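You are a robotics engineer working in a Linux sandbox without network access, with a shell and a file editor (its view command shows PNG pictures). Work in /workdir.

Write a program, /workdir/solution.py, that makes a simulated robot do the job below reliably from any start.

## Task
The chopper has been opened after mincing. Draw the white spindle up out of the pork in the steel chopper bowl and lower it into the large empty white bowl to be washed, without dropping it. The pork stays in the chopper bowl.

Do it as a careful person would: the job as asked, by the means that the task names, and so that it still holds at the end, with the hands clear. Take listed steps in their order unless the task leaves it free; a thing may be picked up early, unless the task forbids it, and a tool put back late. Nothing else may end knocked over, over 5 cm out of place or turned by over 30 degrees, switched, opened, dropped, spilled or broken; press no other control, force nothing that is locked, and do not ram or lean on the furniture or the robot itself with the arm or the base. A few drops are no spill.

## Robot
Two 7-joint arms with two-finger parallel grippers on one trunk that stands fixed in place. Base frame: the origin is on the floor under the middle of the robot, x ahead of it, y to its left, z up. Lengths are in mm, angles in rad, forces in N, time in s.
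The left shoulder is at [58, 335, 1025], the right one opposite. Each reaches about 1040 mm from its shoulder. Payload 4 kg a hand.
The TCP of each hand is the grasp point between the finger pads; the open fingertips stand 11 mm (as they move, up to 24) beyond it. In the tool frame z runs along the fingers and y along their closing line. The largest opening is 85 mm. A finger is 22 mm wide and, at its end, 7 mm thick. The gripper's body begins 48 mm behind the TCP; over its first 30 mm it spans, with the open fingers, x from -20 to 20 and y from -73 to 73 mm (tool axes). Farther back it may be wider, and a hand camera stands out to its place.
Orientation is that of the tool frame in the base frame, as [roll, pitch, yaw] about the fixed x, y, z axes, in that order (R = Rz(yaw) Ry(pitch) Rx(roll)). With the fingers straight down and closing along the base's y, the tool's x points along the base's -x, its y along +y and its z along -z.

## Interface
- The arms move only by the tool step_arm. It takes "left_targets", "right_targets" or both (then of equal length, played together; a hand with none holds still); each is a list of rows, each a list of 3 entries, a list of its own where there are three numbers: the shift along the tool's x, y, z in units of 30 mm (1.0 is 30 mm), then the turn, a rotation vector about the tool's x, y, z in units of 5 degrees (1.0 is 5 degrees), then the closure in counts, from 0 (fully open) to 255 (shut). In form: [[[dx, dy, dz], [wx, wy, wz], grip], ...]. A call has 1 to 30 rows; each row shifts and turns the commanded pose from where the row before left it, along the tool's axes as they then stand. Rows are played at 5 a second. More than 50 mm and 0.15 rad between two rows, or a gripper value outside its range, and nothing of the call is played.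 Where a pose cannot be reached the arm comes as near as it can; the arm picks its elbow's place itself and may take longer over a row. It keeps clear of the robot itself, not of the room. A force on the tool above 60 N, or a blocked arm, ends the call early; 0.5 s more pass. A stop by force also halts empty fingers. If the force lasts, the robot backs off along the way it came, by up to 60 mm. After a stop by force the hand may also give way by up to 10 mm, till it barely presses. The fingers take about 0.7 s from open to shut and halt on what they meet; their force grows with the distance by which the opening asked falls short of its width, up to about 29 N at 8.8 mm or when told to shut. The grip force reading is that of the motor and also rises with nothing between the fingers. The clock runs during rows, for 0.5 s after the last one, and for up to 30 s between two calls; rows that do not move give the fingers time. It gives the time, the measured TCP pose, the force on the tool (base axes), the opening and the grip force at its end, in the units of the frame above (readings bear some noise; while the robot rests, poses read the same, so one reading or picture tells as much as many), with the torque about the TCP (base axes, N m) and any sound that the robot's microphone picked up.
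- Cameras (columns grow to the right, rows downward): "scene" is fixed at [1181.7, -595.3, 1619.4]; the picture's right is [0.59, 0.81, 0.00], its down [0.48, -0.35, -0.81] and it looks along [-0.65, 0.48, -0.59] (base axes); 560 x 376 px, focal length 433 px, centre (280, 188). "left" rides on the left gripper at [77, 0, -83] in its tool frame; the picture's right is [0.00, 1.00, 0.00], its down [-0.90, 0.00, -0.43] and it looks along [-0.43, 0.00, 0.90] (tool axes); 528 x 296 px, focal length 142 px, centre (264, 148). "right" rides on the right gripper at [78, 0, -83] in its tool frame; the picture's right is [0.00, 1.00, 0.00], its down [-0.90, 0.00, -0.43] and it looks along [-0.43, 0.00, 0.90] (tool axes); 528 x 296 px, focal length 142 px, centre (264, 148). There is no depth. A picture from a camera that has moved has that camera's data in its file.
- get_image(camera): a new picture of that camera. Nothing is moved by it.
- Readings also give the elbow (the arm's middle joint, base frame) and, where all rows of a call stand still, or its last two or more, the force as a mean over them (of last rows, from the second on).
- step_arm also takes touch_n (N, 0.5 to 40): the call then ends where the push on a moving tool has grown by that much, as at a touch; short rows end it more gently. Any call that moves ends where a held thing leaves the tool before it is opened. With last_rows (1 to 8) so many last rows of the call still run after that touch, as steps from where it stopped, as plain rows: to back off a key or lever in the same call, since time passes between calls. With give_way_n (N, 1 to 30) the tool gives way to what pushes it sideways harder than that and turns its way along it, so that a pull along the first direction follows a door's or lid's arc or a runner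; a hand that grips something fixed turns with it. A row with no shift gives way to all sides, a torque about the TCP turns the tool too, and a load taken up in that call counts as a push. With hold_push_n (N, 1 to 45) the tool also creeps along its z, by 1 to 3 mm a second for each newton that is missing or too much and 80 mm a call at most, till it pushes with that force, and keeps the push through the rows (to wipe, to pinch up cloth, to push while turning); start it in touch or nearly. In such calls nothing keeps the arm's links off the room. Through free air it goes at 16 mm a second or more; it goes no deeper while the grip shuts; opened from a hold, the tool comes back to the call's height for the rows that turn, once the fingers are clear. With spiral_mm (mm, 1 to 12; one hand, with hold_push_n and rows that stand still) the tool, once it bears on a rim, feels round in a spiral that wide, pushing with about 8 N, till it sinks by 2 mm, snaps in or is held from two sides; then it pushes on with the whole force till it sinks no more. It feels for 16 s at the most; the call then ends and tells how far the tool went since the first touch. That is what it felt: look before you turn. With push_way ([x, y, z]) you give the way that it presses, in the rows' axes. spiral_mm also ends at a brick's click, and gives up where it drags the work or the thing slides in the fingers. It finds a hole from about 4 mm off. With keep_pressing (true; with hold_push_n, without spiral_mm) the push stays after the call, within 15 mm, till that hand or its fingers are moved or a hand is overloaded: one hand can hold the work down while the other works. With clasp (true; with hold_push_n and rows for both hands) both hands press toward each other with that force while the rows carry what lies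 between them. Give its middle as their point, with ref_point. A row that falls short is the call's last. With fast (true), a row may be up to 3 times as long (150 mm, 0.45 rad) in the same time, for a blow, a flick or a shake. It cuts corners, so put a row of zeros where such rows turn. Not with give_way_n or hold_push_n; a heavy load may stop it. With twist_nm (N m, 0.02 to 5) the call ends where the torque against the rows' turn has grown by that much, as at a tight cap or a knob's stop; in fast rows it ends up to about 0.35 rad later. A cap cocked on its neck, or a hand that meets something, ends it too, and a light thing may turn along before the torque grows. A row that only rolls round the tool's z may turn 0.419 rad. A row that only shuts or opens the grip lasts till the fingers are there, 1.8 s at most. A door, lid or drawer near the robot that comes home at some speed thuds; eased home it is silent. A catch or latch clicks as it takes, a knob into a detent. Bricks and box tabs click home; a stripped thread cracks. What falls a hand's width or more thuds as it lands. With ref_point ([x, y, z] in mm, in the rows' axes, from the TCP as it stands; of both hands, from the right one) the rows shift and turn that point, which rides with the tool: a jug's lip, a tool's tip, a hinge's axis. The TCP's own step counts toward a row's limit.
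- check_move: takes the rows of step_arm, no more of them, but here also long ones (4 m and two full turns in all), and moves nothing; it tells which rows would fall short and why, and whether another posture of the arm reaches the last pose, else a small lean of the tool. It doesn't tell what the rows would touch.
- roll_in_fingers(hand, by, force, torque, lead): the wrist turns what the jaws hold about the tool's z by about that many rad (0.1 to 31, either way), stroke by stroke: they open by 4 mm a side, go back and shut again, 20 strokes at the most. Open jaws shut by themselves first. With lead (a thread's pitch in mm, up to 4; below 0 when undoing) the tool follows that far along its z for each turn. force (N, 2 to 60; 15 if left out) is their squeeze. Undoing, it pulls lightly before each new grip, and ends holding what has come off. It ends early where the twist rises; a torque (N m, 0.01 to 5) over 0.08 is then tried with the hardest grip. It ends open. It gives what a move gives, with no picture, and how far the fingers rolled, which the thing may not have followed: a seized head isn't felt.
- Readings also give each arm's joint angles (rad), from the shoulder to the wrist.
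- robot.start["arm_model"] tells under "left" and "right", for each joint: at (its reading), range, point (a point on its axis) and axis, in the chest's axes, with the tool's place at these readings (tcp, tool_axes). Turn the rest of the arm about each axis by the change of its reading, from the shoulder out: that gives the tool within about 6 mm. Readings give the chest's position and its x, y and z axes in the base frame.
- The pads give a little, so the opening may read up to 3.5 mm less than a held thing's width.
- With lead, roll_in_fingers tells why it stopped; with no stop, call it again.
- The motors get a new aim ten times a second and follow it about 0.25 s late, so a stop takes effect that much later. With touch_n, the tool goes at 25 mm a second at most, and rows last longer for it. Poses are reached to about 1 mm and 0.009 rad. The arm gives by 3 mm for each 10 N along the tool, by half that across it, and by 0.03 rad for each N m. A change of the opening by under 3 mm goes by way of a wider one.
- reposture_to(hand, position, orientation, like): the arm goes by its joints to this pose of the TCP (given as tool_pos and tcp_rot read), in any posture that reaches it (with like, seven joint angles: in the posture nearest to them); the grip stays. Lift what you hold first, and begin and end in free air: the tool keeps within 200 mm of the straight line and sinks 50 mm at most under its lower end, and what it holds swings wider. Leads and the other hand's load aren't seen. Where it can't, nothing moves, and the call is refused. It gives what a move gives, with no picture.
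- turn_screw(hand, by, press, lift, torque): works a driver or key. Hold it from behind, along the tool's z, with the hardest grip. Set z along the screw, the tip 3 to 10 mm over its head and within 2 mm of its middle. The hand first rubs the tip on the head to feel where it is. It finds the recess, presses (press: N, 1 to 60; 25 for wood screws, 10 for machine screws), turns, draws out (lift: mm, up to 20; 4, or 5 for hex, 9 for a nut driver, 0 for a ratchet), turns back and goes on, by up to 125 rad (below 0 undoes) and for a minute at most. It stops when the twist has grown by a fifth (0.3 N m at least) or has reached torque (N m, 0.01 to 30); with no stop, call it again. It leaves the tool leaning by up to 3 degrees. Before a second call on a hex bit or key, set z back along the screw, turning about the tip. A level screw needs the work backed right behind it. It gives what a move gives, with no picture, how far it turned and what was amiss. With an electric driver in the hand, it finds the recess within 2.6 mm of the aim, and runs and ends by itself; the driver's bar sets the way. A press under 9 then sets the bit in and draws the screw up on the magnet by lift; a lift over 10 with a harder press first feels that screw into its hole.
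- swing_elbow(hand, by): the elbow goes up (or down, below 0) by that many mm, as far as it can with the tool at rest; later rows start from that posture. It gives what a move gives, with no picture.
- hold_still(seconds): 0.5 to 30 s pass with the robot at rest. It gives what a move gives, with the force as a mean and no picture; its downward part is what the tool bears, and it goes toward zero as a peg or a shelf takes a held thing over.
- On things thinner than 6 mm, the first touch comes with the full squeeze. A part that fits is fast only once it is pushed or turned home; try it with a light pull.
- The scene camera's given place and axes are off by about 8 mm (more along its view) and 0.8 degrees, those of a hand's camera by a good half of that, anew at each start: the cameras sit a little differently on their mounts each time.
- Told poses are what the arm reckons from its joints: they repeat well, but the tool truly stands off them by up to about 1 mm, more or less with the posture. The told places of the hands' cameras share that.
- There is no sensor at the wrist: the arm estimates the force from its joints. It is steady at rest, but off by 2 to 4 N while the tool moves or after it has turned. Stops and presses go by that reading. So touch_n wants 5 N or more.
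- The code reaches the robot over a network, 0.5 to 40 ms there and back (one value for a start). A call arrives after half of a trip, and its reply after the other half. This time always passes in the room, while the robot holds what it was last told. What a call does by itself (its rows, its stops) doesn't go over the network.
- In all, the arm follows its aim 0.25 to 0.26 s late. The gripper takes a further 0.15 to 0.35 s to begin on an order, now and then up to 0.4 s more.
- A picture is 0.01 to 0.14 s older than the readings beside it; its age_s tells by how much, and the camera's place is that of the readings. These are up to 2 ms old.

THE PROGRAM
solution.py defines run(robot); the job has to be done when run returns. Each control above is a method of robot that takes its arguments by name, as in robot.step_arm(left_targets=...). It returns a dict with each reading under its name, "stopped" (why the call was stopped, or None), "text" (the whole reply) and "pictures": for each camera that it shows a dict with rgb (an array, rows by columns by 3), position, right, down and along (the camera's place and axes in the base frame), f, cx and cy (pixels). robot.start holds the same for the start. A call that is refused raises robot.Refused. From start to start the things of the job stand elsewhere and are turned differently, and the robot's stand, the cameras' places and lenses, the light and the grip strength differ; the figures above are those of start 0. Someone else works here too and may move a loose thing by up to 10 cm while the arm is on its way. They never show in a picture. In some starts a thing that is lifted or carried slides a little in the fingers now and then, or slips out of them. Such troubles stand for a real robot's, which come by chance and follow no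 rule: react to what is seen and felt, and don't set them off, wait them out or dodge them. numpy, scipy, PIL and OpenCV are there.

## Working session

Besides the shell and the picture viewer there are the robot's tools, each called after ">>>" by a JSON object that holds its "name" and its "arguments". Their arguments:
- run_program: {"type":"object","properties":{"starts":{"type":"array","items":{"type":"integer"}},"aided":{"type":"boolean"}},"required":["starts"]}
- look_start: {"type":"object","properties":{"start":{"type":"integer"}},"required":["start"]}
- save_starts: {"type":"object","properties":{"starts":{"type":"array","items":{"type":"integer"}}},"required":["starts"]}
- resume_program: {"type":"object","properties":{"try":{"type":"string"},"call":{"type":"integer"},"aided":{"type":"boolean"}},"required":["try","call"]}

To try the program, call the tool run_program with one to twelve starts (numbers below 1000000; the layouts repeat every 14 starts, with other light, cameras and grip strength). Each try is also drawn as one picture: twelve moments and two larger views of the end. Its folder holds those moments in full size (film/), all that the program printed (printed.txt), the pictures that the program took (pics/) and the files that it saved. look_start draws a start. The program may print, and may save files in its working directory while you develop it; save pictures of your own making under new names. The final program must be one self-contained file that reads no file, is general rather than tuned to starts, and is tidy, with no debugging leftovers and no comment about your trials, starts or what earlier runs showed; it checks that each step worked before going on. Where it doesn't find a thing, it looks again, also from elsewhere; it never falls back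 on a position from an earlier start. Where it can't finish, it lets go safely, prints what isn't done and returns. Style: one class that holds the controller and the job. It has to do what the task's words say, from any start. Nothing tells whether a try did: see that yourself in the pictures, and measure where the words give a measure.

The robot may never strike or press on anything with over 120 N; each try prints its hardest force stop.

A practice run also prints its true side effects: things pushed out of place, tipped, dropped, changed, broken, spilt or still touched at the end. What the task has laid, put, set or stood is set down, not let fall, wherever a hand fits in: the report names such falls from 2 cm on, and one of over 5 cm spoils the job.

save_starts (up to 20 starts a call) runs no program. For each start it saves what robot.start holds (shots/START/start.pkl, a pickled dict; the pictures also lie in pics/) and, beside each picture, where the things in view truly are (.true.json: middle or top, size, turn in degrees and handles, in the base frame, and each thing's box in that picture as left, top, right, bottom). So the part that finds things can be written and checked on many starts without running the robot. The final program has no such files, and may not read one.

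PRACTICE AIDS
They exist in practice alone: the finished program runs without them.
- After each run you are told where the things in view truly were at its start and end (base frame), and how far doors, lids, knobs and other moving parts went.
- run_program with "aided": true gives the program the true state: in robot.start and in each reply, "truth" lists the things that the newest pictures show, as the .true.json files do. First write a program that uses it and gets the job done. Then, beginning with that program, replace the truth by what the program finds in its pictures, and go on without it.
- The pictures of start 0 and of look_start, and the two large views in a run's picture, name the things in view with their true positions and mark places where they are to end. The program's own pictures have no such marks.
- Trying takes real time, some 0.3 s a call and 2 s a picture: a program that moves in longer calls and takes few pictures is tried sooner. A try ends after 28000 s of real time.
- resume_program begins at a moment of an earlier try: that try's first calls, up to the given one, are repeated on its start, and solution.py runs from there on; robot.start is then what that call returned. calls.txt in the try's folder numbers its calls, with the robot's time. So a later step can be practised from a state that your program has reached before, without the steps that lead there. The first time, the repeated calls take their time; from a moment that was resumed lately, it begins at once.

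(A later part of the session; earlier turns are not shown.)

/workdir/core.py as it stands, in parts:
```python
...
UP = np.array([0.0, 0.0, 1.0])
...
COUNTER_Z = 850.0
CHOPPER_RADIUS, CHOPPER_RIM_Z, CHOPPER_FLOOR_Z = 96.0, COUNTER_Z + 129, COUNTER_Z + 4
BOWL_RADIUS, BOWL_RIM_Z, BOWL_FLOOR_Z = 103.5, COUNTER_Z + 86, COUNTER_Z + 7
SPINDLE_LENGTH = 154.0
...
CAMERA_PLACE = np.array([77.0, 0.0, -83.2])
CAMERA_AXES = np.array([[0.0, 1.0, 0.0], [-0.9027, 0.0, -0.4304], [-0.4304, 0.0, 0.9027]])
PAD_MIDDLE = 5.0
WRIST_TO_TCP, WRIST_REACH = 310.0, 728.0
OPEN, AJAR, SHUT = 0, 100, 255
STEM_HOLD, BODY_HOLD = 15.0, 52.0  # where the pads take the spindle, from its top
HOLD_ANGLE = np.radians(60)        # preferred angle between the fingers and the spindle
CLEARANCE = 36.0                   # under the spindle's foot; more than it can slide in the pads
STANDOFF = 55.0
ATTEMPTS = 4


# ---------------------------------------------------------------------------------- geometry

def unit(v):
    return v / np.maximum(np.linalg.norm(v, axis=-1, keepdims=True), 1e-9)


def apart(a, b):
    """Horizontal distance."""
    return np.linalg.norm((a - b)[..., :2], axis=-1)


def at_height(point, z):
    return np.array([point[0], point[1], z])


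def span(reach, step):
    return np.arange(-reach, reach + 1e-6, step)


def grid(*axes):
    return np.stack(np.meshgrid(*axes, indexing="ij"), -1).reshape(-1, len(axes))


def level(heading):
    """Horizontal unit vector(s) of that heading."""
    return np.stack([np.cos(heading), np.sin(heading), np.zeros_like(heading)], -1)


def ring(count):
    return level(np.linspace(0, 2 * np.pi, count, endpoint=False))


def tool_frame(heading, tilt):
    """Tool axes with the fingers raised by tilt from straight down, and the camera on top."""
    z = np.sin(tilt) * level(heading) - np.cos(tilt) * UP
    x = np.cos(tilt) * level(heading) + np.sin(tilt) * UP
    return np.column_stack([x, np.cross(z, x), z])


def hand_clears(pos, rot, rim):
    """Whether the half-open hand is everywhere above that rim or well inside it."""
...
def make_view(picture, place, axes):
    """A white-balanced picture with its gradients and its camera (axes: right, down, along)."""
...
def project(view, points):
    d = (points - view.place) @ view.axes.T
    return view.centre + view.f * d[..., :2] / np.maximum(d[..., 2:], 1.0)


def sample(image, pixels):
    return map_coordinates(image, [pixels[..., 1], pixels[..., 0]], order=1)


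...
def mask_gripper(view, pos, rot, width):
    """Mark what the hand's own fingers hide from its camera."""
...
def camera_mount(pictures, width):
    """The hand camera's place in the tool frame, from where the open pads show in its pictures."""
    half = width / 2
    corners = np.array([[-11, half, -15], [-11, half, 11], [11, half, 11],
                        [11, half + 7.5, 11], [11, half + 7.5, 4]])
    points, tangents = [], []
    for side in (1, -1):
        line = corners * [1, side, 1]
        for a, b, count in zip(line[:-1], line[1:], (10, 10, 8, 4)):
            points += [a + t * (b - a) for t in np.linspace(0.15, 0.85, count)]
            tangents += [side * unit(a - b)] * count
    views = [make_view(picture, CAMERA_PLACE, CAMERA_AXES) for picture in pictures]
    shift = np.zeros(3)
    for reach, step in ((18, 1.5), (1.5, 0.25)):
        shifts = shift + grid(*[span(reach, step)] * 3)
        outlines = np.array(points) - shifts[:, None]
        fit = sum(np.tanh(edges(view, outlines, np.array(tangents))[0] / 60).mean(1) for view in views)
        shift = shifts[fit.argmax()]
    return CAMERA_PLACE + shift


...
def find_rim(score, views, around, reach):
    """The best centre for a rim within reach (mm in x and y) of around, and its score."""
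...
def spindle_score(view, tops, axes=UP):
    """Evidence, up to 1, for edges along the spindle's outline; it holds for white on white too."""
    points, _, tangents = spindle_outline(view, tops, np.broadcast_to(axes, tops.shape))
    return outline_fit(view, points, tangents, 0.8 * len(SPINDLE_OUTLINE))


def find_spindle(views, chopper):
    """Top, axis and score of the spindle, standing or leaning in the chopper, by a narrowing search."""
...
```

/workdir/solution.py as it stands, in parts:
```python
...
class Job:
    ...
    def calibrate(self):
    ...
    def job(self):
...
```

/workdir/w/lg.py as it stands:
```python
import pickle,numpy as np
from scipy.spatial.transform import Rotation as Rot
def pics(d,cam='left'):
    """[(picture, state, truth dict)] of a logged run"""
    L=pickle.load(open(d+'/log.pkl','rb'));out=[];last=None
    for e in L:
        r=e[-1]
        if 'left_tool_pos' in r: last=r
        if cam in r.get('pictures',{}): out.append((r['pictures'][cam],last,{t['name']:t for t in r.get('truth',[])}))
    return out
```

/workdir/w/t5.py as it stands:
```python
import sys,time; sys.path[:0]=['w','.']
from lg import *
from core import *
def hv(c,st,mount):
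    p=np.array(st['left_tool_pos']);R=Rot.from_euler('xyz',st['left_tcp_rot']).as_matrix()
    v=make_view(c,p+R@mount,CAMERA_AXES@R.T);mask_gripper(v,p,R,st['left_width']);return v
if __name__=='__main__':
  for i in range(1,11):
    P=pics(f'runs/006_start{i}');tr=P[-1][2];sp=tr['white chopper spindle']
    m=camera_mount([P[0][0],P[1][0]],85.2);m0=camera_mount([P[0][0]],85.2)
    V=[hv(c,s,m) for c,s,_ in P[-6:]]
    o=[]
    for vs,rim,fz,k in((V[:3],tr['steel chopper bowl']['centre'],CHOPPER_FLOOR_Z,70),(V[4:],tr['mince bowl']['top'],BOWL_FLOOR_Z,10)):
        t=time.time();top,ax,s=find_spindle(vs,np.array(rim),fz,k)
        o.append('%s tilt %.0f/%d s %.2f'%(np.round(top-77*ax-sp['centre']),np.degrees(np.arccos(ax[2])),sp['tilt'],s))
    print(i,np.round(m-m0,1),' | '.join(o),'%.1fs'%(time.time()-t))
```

```bash
cd /workdir; cat > w/t8.py <<'E'
import sys,time,glob; sys.path[:0]=['w','.']
from t5 import *
from scipy.optimize import least_squares
def rim_pixels(v,c):
    out=ring(72);P=c+CHOPPER_RADIUS*out;u=project(v,P);t=unit(project(v,P+np.cross(UP,out))-u);n=np.c_[-t[:,1],t[:,0]]
    o=np.arange(-5,5.01,.1);U=u[:,None]+o[:,None]*n[:,None]
    g=map_coordinates(v.gx,[U[...,1],U[...,0]],order=3)*n[:,None,0]+map_coordinates(v.gy,[U[...,1],U[...,0]],order=3)*n[:,None,1]
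    ok=(sample(v.free,U).min(1)>.9)&(g.max(1)>15)
    return U[np.arange(72),g.argmax(1)][ok]
for i in (1,2,3,4,5,8):
    P=pics(f'runs/006_start{i}');tr=P[-1][2];c=at_height(tr['steel chopper bowl']['centre'],CHOPPER_RIM_Z)
    m=camera_mount([P[0][0],P[1][0]],85.2)
    D=[]
    for pc,s,_ in P[1:5]+P[-6:-3]:
        D.append((rim_pixels(hv(pc,s,m),c),np.array(s['left_tool_pos']),Rot.from_euler('xyz',s['left_tcp_rot']).as_matrix()))
    def res(x,mask):
        y=np.zeros(10);y[mask]=x;r=[]
        Q=Rot.from_rotvec(np.radians(y[:3])@CAMERA_AXES).as_matrix();k=1+y[3]/100
        piv=np.array([0,0,8.]);d=(m-piv)@CAMERA_AXES.T;d[2]*=k;mm=piv+Q@((d+y[5:8])@CAMERA_AXES)
        for u,p,R in D:
            q=(u-[263.5,147.5])/142.5/k;q=q*(1+y[4]/100*(q**2).sum(1,keepdims=True))
            ray=np.c_[q,np.ones(len(u))]@CAMERA_AXES@Q.T@R.T;o=p+R@mm
            X=o+ray*((c[2]+y[9]-o[2])/ray[:,2])[:,None];r.append(apart(X,c)-96-y[8])
        return np.concatenate(r)
    print(i,((m-CAMERA_PLACE)@CAMERA_AXES.T).round(1),'rms0 %.2f'%np.abs(res([0],[0])).mean())
    for mask in([0,1,2,8],[0,1,2,3,4,8],[0,1,2,5,6,7,8]):
        s=least_squares(res,np.zeros(len(mask)),args=(mask,),loss='soft_l1');print('   ',mask,s.x.round(1),'%.2f'%np.abs(s.fun).mean())
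E
python3 w/t8.py
```

```text
1 [0.  1.6 7.7] rms0 1.12
    [0, 1, 2, 8] [-0.1  0.1 -0.   0.6] 0.76
    [0, 1, 2, 3, 4, 8] [-0.3 -0.  -0.1 -2.   0.2  1.4] 0.54
    [0, 1, 2, 5, 6, 7, 8] [ 0.2  0.5 -0.2 -1.6  1.3  0.6  0.3] 0.47
2 [ 3.2 -3.6  0.5] rms0 1.86
    [0, 1, 2, 8] [-0.3  0.1  0.3  1.1] 0.65
    [0, 1, 2, 3, 4, 8] [-0.5  0.   0.2 -1.6  0.3  1.7] 0.47
    [0, 1, 2, 5, 6, 7, 8] [-0.   0.4  0.2 -1.2  1.3  0.6  0.8] 0.39
3 [-0.8 -1.   7.8] rms0 3.01
    [0, 1, 2, 8] [-0.3 -0.9 -0.4  1. ] 1.06
    [0, 1, 2, 3, 4, 8] [-0.5 -1.1 -0.4 -2.  -0.2  1.7] 0.92
    [0, 1, 2, 5, 6, 7, 8] [ 0.2 -1.  -0.1  0.   1.9 -0.   0.9] 0.87
4 [-5.  -6.6 -7.6] rms0 2.00
    [0, 1, 2, 8] [-0.  -0.1 -0.7  1.5] 0.93
    [0, 1, 2, 3, 4, 8] [-0.2 -0.4 -0.7 -2.4 -0.4  2.3] 0.66
    [0, 1, 2, 5, 6, 7, 8] [ 0.5 -0.3 -0.4  0.2  2.1  0.   1.4] 0.59
5 [ 1.5  0.2 -1. ] rms0 2.79
    [0, 1, 2, 8] [-0.3 -0.5 -0.4  1.3] 1.17
    [0, 1, 2, 3, 4, 8] [-0.6 -0.8 -0.4 -2.2  1.1  2.2] 0.91
    [0, 1, 2, 5, 6, 7, 8] [ 0.1 -0.3 -0.4 -1.2  1.8  0.8  0.8] 0.83
8 [ 1.2 -0.  11.1] rms0 2.62
    [0, 1, 2, 8] [-0.5 -0.2 -0.1  1.2] 0.80
    [0, 1, 2, 3, 4, 8] [-0.6 -0.3 -0.1 -0.7  0.8  1.6] 0.58
    [0, 1, 2, 5, 6, 7, 8] [-0.1 -0.3  0.1 -0.1  1.5  0.5  0.9] 0.55
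```

```bash
cd /workdir; python3 - <<'E'
s=open('core.py').read()
s=s.replace('''    corners = np.array([[-11, half, -15], [-11, half, 11], [11, half, 11],
                        [11, half + 7.5, 11], [11, half + 7.5, 4]])''','''    corners = np.array([[-12, half, -16], [-12, half, 10], [10, half, 10],
                        [10, half + 7.5, 10], [10, half + 7.5, 3]])''').replace("= 96.0, COUNTER_Z + 129","= 97.0, COUNTER_Z + 129")
s=s.replace("ATTEMPTS = 4\n","""ATTEMPTS = 4

# The least scores at which a thing counts as seen.
CHOPPER_SEEN, BOWL_SEEN, SPINDLE_SEEN, SPINDLE_SEEN_ON_WHITE = 0.5, 0.5, 0.5, 0.23
""")
s+='''

# ---------------------------------------------------------------------------------- the job

class SpindleJob:
    """Controller and job. A step that did not work raises RuntimeError."""

    def __init__(self, robot):
        self.robot = robot
        self.state = robot.start
        self.shoulder = np.add(robot.start["chest position"], robot.start["arm_model"]["left"]["point"][1])
        self.grip = OPEN
        self.mount = CAMERA_PLACE    # the hand camera's place in the tool frame
        self.scene_shift = None      # what brings the scene camera into line with the hand's
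        self.chopper = None          # middle of the chopper's rim
        self.bowl = None             # middle of the white bowl's rim
        self.hold = None             # how the spindle sits in the hand, while it does
        self.over = None             # rim and floor height of the bowl that the spindle is over

    # ---- moving

    def pose(self, hand="left"):
        return (np.array(self.state[hand + "_tool_pos"]),
                Rotation.from_euler("xyz", self.state[hand + "_tcp_rot"]).as_matrix())

    def heading(self, point):
        return np.arctan2(point[1] - self.shoulder[1], point[0] - self.shoulder[0])

    def stretch(self, pos, rot):
        """How far the wrist is from the shoulder at that pose."""
        return np.linalg.norm(pos - WRIST_TO_TCP * rot[:, 2] - self.shoulder)

    def play(self, pos, rot, step, hand="left", **options):
        """Go toward a pose in a straight line, step mm a row; tell why it stopped, if it did."""
        start, axes = self.pose(hand)
        turn = Rotation.from_matrix(axes.T @ rot).as_rotvec()
        count = int(np.ceil(max(1, np.linalg.norm(pos - start) / step, np.linalg.norm(turn) / 0.12)))
        rows = []
        for _ in range(count):
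            rows.append([(axes.T @ (pos - start) / count / 30).tolist(),
                         (np.degrees(turn) / count / 5).tolist(), self.grip if hand == "left" else OPEN])
            axes = axes @ Rotation.from_rotvec(turn / count).as_matrix()
        while rows:
            self.state = self.robot.step_arm(**{hand + "_targets": rows[:30]}, **options)
            rows = [] if self.state["stopped"] else rows[30:]
        stopped = self.state["stopped"]
        if self.hold:
            if stopped:
                self.set_grip(SHUT)
            if self.state["left_width"] < 6:
                self.hold = None
                raise RuntimeError("the spindle slipped out of the fingers")
        return stopped

    def move(self, pos, rot, step=35.0, hand="left", **options):
        """Go to a pose and check that the hand got there."""
        stopped = self.play(pos, rot, step, hand, **options)
        reached, axes = self.pose(hand)
        if np.linalg.norm(reached - pos) > 6 or Rotation.from_matrix(axes.T @ rot).magnitude() > 0.06:
            raise RuntimeError(f"the {hand} hand fell short: {stopped or 'out of reach'}")

    def set_grip(self, grip):
        self.grip = grip
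        self.state = self.robot.step_arm(left_targets=[[[0, 0, 0], [0, 0, 0], grip]] * 2)

    def face(self, point, back, height, swing=0.0):
        """Look at a point from that far back and that high, swung round it by that angle."""
        heading = self.heading(point)
        self.move(at_height(point - back * level(heading + swing), height),
                  tool_frame(heading + swing / 3, HOLD_ANGLE))

    def upright_pose(self, foot, hold):
        """The hand's pose that makes a spindle so held stand upright with its foot there."""
        rot = tool_frame(self.heading(foot), hold.angle)
        return foot + (SPINDLE_LENGTH - hold.depth) * UP - PAD_MIDDLE * rot[:, 2], rot

    def carry_to(self, point, foot_z, step=25.0, **options):
        self.move(*self.upright_pose(at_height(point, foot_z), self.hold), step, **options)

    def foot(self):
        """Where the foot of the spindle in the hand is, if it hangs upright."""
        pos, rot = self.pose()
        return pos + PAD_MIDDLE * rot[:, 2] - (SPINDLE_LENGTH - self.hold.depth) * UP

    # ---- looking

    def picture(self, camera):
        return self.robot.get_image(camera=camera)["pictures"][camera]

    def look(self):
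        pos, rot = self.pose()
        view = make_view(self.picture("left"), pos + rot @ self.mount, CAMERA_AXES @ rot.T)
        mask_gripper(view, pos, rot, self.state["left_width"])
        return view

    def look_at_scene(self, shift):
        picture = self.picture("scene")
        return make_view(picture, np.add(picture["position"], shift),
                         np.array([picture["right"], picture["down"], picture["along"]]))

    def lookout(self, heading, distance):
        """A pose in free air from which the hand's camera overlooks the counter."""
        return (at_height(self.shoulder + distance * level(heading), COUNTER_Z + 350),
                tool_frame(heading, np.radians(50)))

    # ---- the steps

    def get_ready(self):
        """Clear the right hand away, give the left arm a posture that reaches far, calibrate."""
        pos, rot = self.pose("right")
        if pos[1] > -300:
            swing = Rotation.from_euler("z", -0.6).as_matrix()
            self.move(np.array([360.0, -350.0, COUNTER_Z + 350]), swing @ rot, hand="right")
        pos, rot = self.lookout(-0.4, 540)
        self.state = self.robot.reposture_to(
            hand="left", position=pos.tolist(), like=[0.4, 0.1, 0.0, 1.5, 0.0, 0.7, 0.0],
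            orientation=Rotation.from_matrix(rot).as_euler("xyz").tolist())
        self.mount = camera_mount([self.robot.start["pictures"]["left"], self.picture("left")],
                                  self.state["left_width"])

    def survey(self):
        """Find both bowls, from as many lookouts as it takes."""
        for heading, distance in ((-0.4, 540), (-0.15, 500), (-0.6, 600), (0.1, 600)):
            self.move(*self.lookout(heading, distance))
            views = [self.look()]
            ahead, reach = np.array([self.shoulder[0] + 780, 50.0]), (280, 550)
            chopper, chopper_fit = find_rim(chopper_score, views, at_height(ahead, CHOPPER_RIM_Z), reach)
            bowl, bowl_fit = find_rim(bowl_score, views, at_height(ahead, BOWL_RIM_Z), reach)
            if chopper_fit > CHOPPER_SEEN and bowl_fit > BOWL_SEEN and apart(chopper, bowl) > 180:
                self.chopper, self.bowl = chopper, bowl
                in_scene, fit = find_rim(bowl_score, [self.look_at_scene(0.0)], bowl, 50)
                self.scene_shift = bowl - in_scene if fit > BOWL_SEEN else None
                return
        raise RuntimeError("the chopper and the white bowl are not both to be seen")

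    def locate_spindle(self):
        """The spindle's top and axis in the chopper, from views on either side of it."""
        for back, swing in ((115, 0.55), (150, 0.8)):
            views = []
            for side in (-1, 1):
                self.face(self.chopper, back, CHOPPER_RIM_Z + 115, side * swing)
                views.append(self.look())
                centre, fit = find_rim(chopper_score, views[-1:], self.chopper, 130)
                if fit > CHOPPER_SEEN:
                    self.chopper = centre
            top, axis, fit = find_spindle(views, self.chopper)
            unmoved = find_rim(chopper_score, views[:1], self.chopper, 5)[1] > CHOPPER_SEEN
            if fit > SPINDLE_SEEN and unmoved:
                return self.seat(views, top, axis)
        raise RuntimeError("the spindle is not to be seen in the chopper")

    @staticmethod
    def seat(views, top, axis):
        """A spindle that is home on the chopper's floor has a known height, which sharpens the fix."""
        home = at_height(top, CHOPPER_FLOOR_Z + SPINDLE_LENGTH)
        if abs(top[2] - home[2]) > 9 or axis[2] < np.cos(np.radians(6)):
            return top, axis
        tops = home + grid(span(10, 0.5), span(10, 0.5), [0.0])
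        return tops[sum(spindle_score(view, tops) for view in views).argmax()], UP

    def plan_grasp(self, top, axis):
        """The handiest grasp that is within reach and clear of the rim at both bowls."""
        options = []
        for depth, swing, tilt in grid([STEM_HOLD, BODY_HOLD], span(0.75, 0.15), np.radians(np.arange(25, 86, 5))):
            z = tool_frame(self.heading(top) + swing, tilt)[:, 2]
            y = unit(np.cross(z, axis))
            rot = np.column_stack([np.cross(y, z), y, z])
            pos = top - depth * axis - PAD_MIDDLE * z
            hold = SimpleNamespace(depth=depth, angle=np.arccos(-z @ axis))
            stretch = max(self.stretch(pos, rot), *(self.stretch(*self.upright_pose(rim + CLEARANCE * UP, hold))
                                                    for rim in (self.chopper, self.bowl)))
            if stretch < WRIST_REACH and hold.angle > np.radians(40) and rot[2, 0] > 0.2:
                cost = abs(hold.angle - HOLD_ANGLE) + abs(swing) / 2 + depth / 50 + max(stretch - 690, 0) / 100
                options.append((cost, pos, rot, hold))
        for _, pos, rot, hold in sorted(options, key=lambda option: option[0]):
            if (all(hand_clears(pos - back * rot[:, 2], rot, self.chopper) for back in (0, STANDOFF / 2, STANDOFF))
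                    and hand_clears(*self.upright_pose(at_height(self.bowl, BOWL_FLOOR_Z), hold), self.bowl)):
                return pos, rot, hold
        raise RuntimeError("the hand has no safe way to take the spindle to the white bowl")

    def grasp(self):
        """Take hold of the spindle; tell its axis."""
        top, axis = self.locate_spindle()
        pos, rot, hold = self.plan_grasp(top, axis)
        before = pos - STANDOFF * rot[:, 2]
        self.move(at_height(before, max(before[2], top[2] + 60)), rot)
        self.move(before, rot, 15)
        nearby = top + grid(span(4, 1), span(4, 1), [0.0])
        if spindle_score(self.look(), nearby, axis).max() < 0.4:
            raise RuntimeError("the spindle is not in front of the fingers")
        self.grip = AJAR
        self.move(pos, rot, 5, touch_n=10)
        self.set_grip(SHUT)
        if not 7 < self.state["left_width"] < 30:
            raise RuntimeError("the fingers did not close on the spindle")
        self.hold, self.over = hold, (self.chopper, CHOPPER_FLOOR_Z)
        return axis

    def draw_out(self, axis):
        """Draw the spindle slowly out of the pork along its axis, then raise it over the rim."""
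        pos, rot = self.pose()
        self.move(pos + 50 * axis, rot, 5, touch_n=15)
        self.carry_to(self.chopper, CHOPPER_RIM_Z + CLEARANCE, 15)

    def refind_bowl(self):
        """Look for the white bowl round where it was; tell whether it was seen."""
        views = [self.look()]
        if self.scene_shift is not None:
            views.append(self.look_at_scene(self.scene_shift))
        centre, fit = max((find_rim(bowl_score, [view], self.bowl, 125) for view in views),
                          key=lambda found: found[1])
        if fit > BOWL_SEEN:
            self.bowl = centre
        return fit > BOWL_SEEN

    def carry(self):
        """Bring the spindle over the middle of the white bowl, wherever that stands by now."""
        self.carry_to(self.chopper + 185 * unit(self.bowl - self.chopper), CHOPPER_RIM_Z + CLEARANCE)
        for back in (40, 40, 80, 40, 120, 40):
            expected = self.bowl
            self.carry_to(expected - back * level(self.heading(expected)), BOWL_RIM_Z + CLEARANCE)
            if self.refind_bowl() and apart(self.bowl, expected) < 15:
                self.carry_to(self.bowl, BOWL_RIM_Z + CLEARANCE)
                self.over = (self.bowl, BOWL_FLOOR_Z)
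                return
        raise RuntimeError("the white bowl is not to be seen under the hand")

    def lower(self):
        """Lower the spindle into the white bowl, checking on the way that it is still there."""
        self.carry_to(self.bowl, BOWL_FLOOR_Z + CLEARANCE, 5, touch_n=10)
        centre, fit = find_rim(bowl_score, [self.look()], self.bowl, 125)
        if fit > BOWL_SEEN and apart(centre, self.bowl) > 8:
            self.bowl, self.over = centre, (centre, BOWL_FLOOR_Z)
            self.carry_to(centre, BOWL_FLOOR_Z + CLEARANCE, 5, touch_n=10)
        self.touch_down(BOWL_FLOOR_Z)

    def touch_down(self, floor_z):
        """Go down till the foot bears. A touch above the floor counts once it comes twice."""
        last = np.inf
        for _ in range(5):
            pos, rot = self.pose()
            touched = self.play(pos - (self.foot()[2] - floor_z + 12) * UP, rot, 2, touch_n=5)
            height = self.foot()[2] - floor_z
            if not touched:
                break
            if height < 4 or last - height < 2:
                return
            last = height
        raise RuntimeError("the spindle's foot met no floor")

    def let_go(self):
        """Open the fingers and draw them back, clear of the spindle."""
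        self.hold = None
        self.set_grip(AJAR)
        pos, rot = self.pose()
        self.move(pos - 70 * rot[:, 2], rot, 15)
        self.grip = OPEN

    def stands_in_bowl(self):
        """Whether the spindle is seen standing in the white bowl."""
        views = []
        for swing in (-0.35, 0.35):
            self.face(self.bowl, 95, BOWL_FLOOR_Z + SPINDLE_LENGTH + 70, swing)
            views.append(self.look())
        centre, fit = find_rim(bowl_score, views, self.bowl, 20)
        tops = at_height(centre, BOWL_FLOOR_Z + SPINDLE_LENGTH) + grid(span(36, 1), span(36, 1), [0.0])
        return np.mean([spindle_score(view, tops) for view in views], axis=0).max() > SPINDLE_SEEN_ON_WHITE

    def withdraw(self):
        """Raise the empty hand clear of everything on the counter."""
        pos, rot = self.pose()
        if self.grip != OPEN:
            self.let_go()
            pos, rot = self.pose()
        self.move(at_height(pos - 40 * level(self.heading(pos)), max(pos[2], CHOPPER_RIM_Z + 140)), rot)

    def put_back(self):
        """Set the held spindle down in the bowl that it was last over."""
        rim, floor_z = self.over
        if apart(self.foot(), rim) > 60:
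            self.carry_to(self.foot(), CHOPPER_RIM_Z + CLEARANCE)
            self.carry_to(rim, CHOPPER_RIM_Z + CLEARANCE)
        self.touch_down(floor_z)

    def run(self):
        self.get_ready()
        for attempt in range(ATTEMPTS):
            try:
                if attempt:
                    if self.hold:
                        self.put_back()
                    self.withdraw()
                self.survey()
                if not (self.over and self.stands_in_bowl()):
                    self.draw_out(self.grasp())
                    self.carry()
                    self.lower()
                    self.let_go()
                    if not self.stands_in_bowl():
                        raise RuntimeError("the spindle is not seen standing in the white bowl")
                self.withdraw()
                print("Done: the spindle stands in the white bowl.")
                return
            except (RuntimeError, self.robot.Refused) as trouble:
                print(f"Trouble: {trouble}")
        print("Not done")


def run(robot):
    SpindleJob(robot).run()
'''
open('core.py','w').write(s)
E
cat core.py w/tail_fault.py > solution.py
```

```text
(no output)
```

>>> {"name": "run_program", "arguments": {"starts": [0,1,3,5,6,7,9], "aided": true}}

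```text
start 0: the program ran to its end; ended at 96 s after 60 calls; force stops 0; side effects: none; picture: runs/007_start0/film.png
truly, at the start (base frame, mm): white chopper spindle middle [781.0, -119.0, 931.0], turned -90.0 degrees; mince bowl top [822.0, 200.0, 857.0], turned 171.0 degrees
truly, at the end (base frame, mm): white chopper spindle middle [815.0, 199.0, 934.0], turned -69.0 degrees; mince bowl top [822.0, 200.0, 857.0], turned 171.0 degrees; large white bowl middle [822.0, 200.0, 893.0], turned 171.0 degrees; steel chopper bowl middle [781.0, -119.0, 916.0], turned -66.0 degrees; yellow gas hose middle [890.0, 403.0, 827.0]
truly, parts that move: cooker less key slides from 0 (shut) to 2 (open) mm: -0 at the start, -0 to -0 on the way, -0 at the end; top left drawer unit drawer slides from 0 (shut) to 495 (open) mm: 0 at the start, 0 to 0 on the way, 0 at the end; cooker more key slides from 0 (shut) to 2 (open) mm: -0 at the start, -0 to -0 on the way, -0 at the end; cooker power key slides from 0 (shut) to 2 (open) mm: -0 at the start, -0 to -0 on the way, -0 at the end
Trouble: the left hand fell short: out of reach
Done: the spindle stands in the white bowl.

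start 1: the program ran to its end; ended at 96 s after 57 calls; force stops 0; side effects: none; picture: runs/007_start1/film.png
truly, at the start (base frame, mm): white chopper spindle middle [781.0, -69.0, 931.0], turned -90.0 degrees; mince bowl top [793.0, 261.0, 857.0], turned -176.0 degrees; steel chopper bowl middle [781.0, -69.0, 916.0], turned -66.0 degrees
truly, at the end (base frame, mm): white chopper spindle middle [789.0, 263.0, 934.0], turned -66.0 degrees; mince bowl top [793.0, 261.0, 857.0], turned -176.0 degrees; large white bowl middle [793.0, 261.0, 893.0], turned -176.0 degrees; steel chopper bowl middle [781.0, -69.0, 916.0], turned -66.0 degrees; yellow gas hose middle [890.0, 453.0, 827.0]
truly, parts that move: cooker less key slides from 0 (shut) to 2 (open) mm: -0 at the start, -0 to -0 on the way, -0 at the end; cooker more key slides from 0 (shut) to 2 (open) mm: -0 at the start, -0 to -0 on the way, -0 at the end; top left drawer unit drawer slides from 0 (shut) to 495 (open) mm: 0 at the start, 0 to 0 on the way, 0 at the end; cooker power key slides from 0 (shut) to 2 (open) mm: -0 at the start, -0 to -0 on the way, -0 at the end
Trouble: the spindle slipped out of the fingers
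Done: the spindle stands in the white bowl.

start 3: the program ran to its end; ended at 93 s after 56 calls; force stops 0; side effects: none; picture: runs/007_start3/film.png
truly, at the start (base frame, mm): white chopper spindle middle [781.0, -119.0, 931.0], turned -90.0 degrees; mince bowl top [786.0, 179.0, 857.0], turned 177.0 degrees
truly, at the end (base frame, mm): white chopper spindle middle [783.0, 179.0, 934.0], turned -70.0 degrees; mince bowl top [786.0, 179.0, 857.0], turned 177.0 degrees; large white bowl middle [786.0, 179.0, 893.0], turned 177.0 degrees; steel chopper bowl middle [781.0, -119.0, 916.0], turned -66.0 degrees; yellow gas hose middle [890.0, 403.0, 827.0]
truly, parts that move: top left drawer unit drawer slides from 0 (shut) to 495 (open) mm: 0 at the start, 0 to 0 on the way, 0 at the end; cooker less key slides from 0 (shut) to 2 (open) mm: -0 at the start, -0 to -0 on the way, -0 at the end; cooker more key slides from 0 (shut) to 2 (open) mm: -0 at the start, -0 to -0 on the way, -0 at the end; cooker power key slides from 0 (shut) to 2 (open) mm: -0 at the start, -0 to -0 on the way, -0 at the end
Trouble: the spindle slipped out of the fingers
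Done: the spindle stands in the white bowl.

start 5: the program ran to its end; ended at 92 s after 57 calls; force stops 0; side effects: chopper spindle was dropped, not set down; picture: runs/007_start5/film.png
truly, at the start (base frame, mm): white chopper spindle middle [781.0, -119.0, 931.0], turned -90.0 degrees; mince bowl top [775.0, 175.0, 857.0], turned -2.0 degrees
truly, at the end (base frame, mm): white chopper spindle middle [813.0, -165.0, 949.0], turned -114.0 degrees; mince bowl top [775.0, 175.0, 857.0], turned -2.0 degrees; steel chopper bowl middle [781.0, -119.0, 916.0], turned -66.0 degrees; large white bowl middle [775.0, 175.0, 893.0], turned -2.0 degrees; cooker less key middle [803.0, -422.0, 910.0], slid to -0.0 (shut 0.0, open 2.0); cooker more key middle [803.0, -453.0, 910.0], slid to -0.0 (shut 0.0, open 2.0); cooker power key middle [803.0, -486.0, 910.0], slid to -0.0 (shut 0.0, open 2.0); steel stock pot middle [1005.0, -376.0, 1005.0], turned -90.0 degrees; black induction cooker middle [957.0, -377.0, 880.0], turned -90.0 degrees
truly, parts that move: cooker less key slides from 0 (shut) to 2 (open) mm: -0 at the start, -0 to -0 on the way, -0 at the end; cooker more key slides from 0 (shut) to 2 (open) mm: -0 at the start, -0 to -0 on the way, -0 at the end; cooker power key slides from 0 (shut) to 2 (open) mm: -0 at the start, -0 to -0 on the way, -0 at the end; top left drawer unit drawer slides from 0 (shut) to 495 (open) mm: 0 at the start, 0 to 0 on the way, 0 at the end
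Trouble: the spindle slipped out of the fingers
Trouble: the hand has no safe way to take the spindle to the white bowl
Trouble: the hand has no safe way to take the spindle to the white bowl
Trouble: the hand has no safe way to take the spindle to the white bowl
Not done

start 6: the program ran to its end; ended at 93 s after 56 calls; force stops 0; side effects: none; picture: runs/007_start6/film.png
truly, at the start (base frame, mm): white chopper spindle middle [781.0, -119.0, 931.0], turned -90.0 degrees; mince bowl top [758.0, 188.0, 857.0], turned -81.0 degrees
truly, at the end (base frame, mm): white chopper spindle middle [757.0, 187.0, 934.0], turned -93.0 degrees; mince bowl top [758.0, 188.0, 857.0], turned -81.0 degrees; large white bowl middle [758.0, 188.0, 893.0], turned -81.0 degrees; steel chopper bowl middle [781.0, -119.0, 916.0], turned -66.0 degrees; yellow gas hose middle [890.0, 403.0, 827.0]
truly, parts that move: cooker less key slides from 0 (shut) to 2 (open) mm: -0 at the start, -0 to -0 on the way, -0 at the end; top left drawer unit drawer slides from 0 (shut) to 495 (open) mm: 0 at the start, 0 to 0 on the way, 0 at the end; cooker more key slides from 0 (shut) to 2 (open) mm: -0 at the start, -0 to -0 on the way, -0 at the end
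Trouble: the spindle slipped out of the fingers
Done: the spindle stands in the white bowl.

start 7: the program ran to its end; ended at 120 s after 70 calls; force stops 0; side effects: chopper spindle was dropped, not set down; picture: runs/007_start7/film.png
truly, at the start (base frame, mm): white chopper spindle middle [781.0, -119.0, 931.0], turned -90.0 degrees; mince bowl top [765.0, 165.0, 857.0], turned 90.0 degrees
truly, at the end (base frame, mm): white chopper spindle middle [665.0, -13.0, 863.0], turned -68.0 degrees; mince bowl top [765.0, 165.0, 857.0], turned 89.0 degrees; steel chopper bowl middle [781.0, -119.0, 916.0], turned -66.0 degrees; cooker less key middle [803.0, -422.0, 910.0], slid to -0.0 (shut 0.0, open 2.0); cooker more key middle [803.0, -453.0, 910.0], slid to -0.0 (shut 0.0, open 2.0); large white bowl middle [765.0, 165.0, 893.0], turned 89.0 degrees; cooker power key middle [803.0, -486.0, 910.0], slid to -0.0 (shut 0.0, open 2.0); black induction cooker middle [957.0, -377.0, 880.0], turned -90.0 degrees; steel stock pot middle [1005.0, -376.0, 1005.0], turned -90.0 degrees
truly, parts that move: cooker less key slides from 0 (shut) to 2 (open) mm: -0 at the start, -0 to -0 on the way, -0 at the end; cooker more key slides from 0 (shut) to 2 (open) mm: -0 at the start, -0 to -0 on the way, -0 at the end; cooker power key slides from 0 (shut) to 2 (open) mm: -0 at the start, -0 to -0 on the way, -0 at the end; top left drawer unit drawer slides from 0 (shut) to 495 (open) mm: 0 at the start, 0 to 0 on the way, 0 at the end
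Trouble: the spindle slipped out of the fingers
Trouble: the spindle is not to be seen in the chopper
Trouble: the spindle is not to be seen in the chopper
Trouble: the spindle is not to be seen in the chopper
Not done

start 9: the program ran to its end; ended at 123 s after 70 calls; force stops 0; side effects: chopper spindle was dropped, not set down; picture: runs/007_start9/film.png
truly, at the start (base frame, mm): white chopper spindle middle [781.0, -119.0, 931.0], turned -90.0 degrees; mince bowl top [849.0, 202.0, 857.0], turned 179.0 degrees
truly, at the end (base frame, mm): white chopper spindle middle [885.0, 239.0, 912.0], turned -90.0 degrees; mince bowl top [849.0, 202.0, 857.0], turned 179.0 degrees; steel chopper bowl middle [781.0, -119.0, 916.0], turned -66.0 degrees; steel stock pot middle [1005.0, -376.0, 1005.0], turned -90.0 degrees; black induction cooker middle [957.0, -377.0, 880.0], turned -90.0 degrees
truly, parts that move: top left drawer unit drawer slides from 0 (shut) to 495 (open) mm: 0 at the start, 0 to 0 on the way, 0 at the end; cooker less key slides from 0 (shut) to 2 (open) mm: -0 at the start, -0 to -0 on the way, -0 at the end; cooker more key slides from 0 (shut) to 2 (open) mm: -0 at the start, -0 to -0 on the way, -0 at the end; cooker power key slides from 0 (shut) to 2 (open) mm: -0 at the start, -0 to -0 on the way, -0 at the end
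Trouble: the spindle slipped out of the fingers
Trouble: the spindle is not to be seen in the chopper
Trouble: the spindle is not to be seen in the chopper
Trouble: the spindle is not to be seen in the chopper
Not done
```

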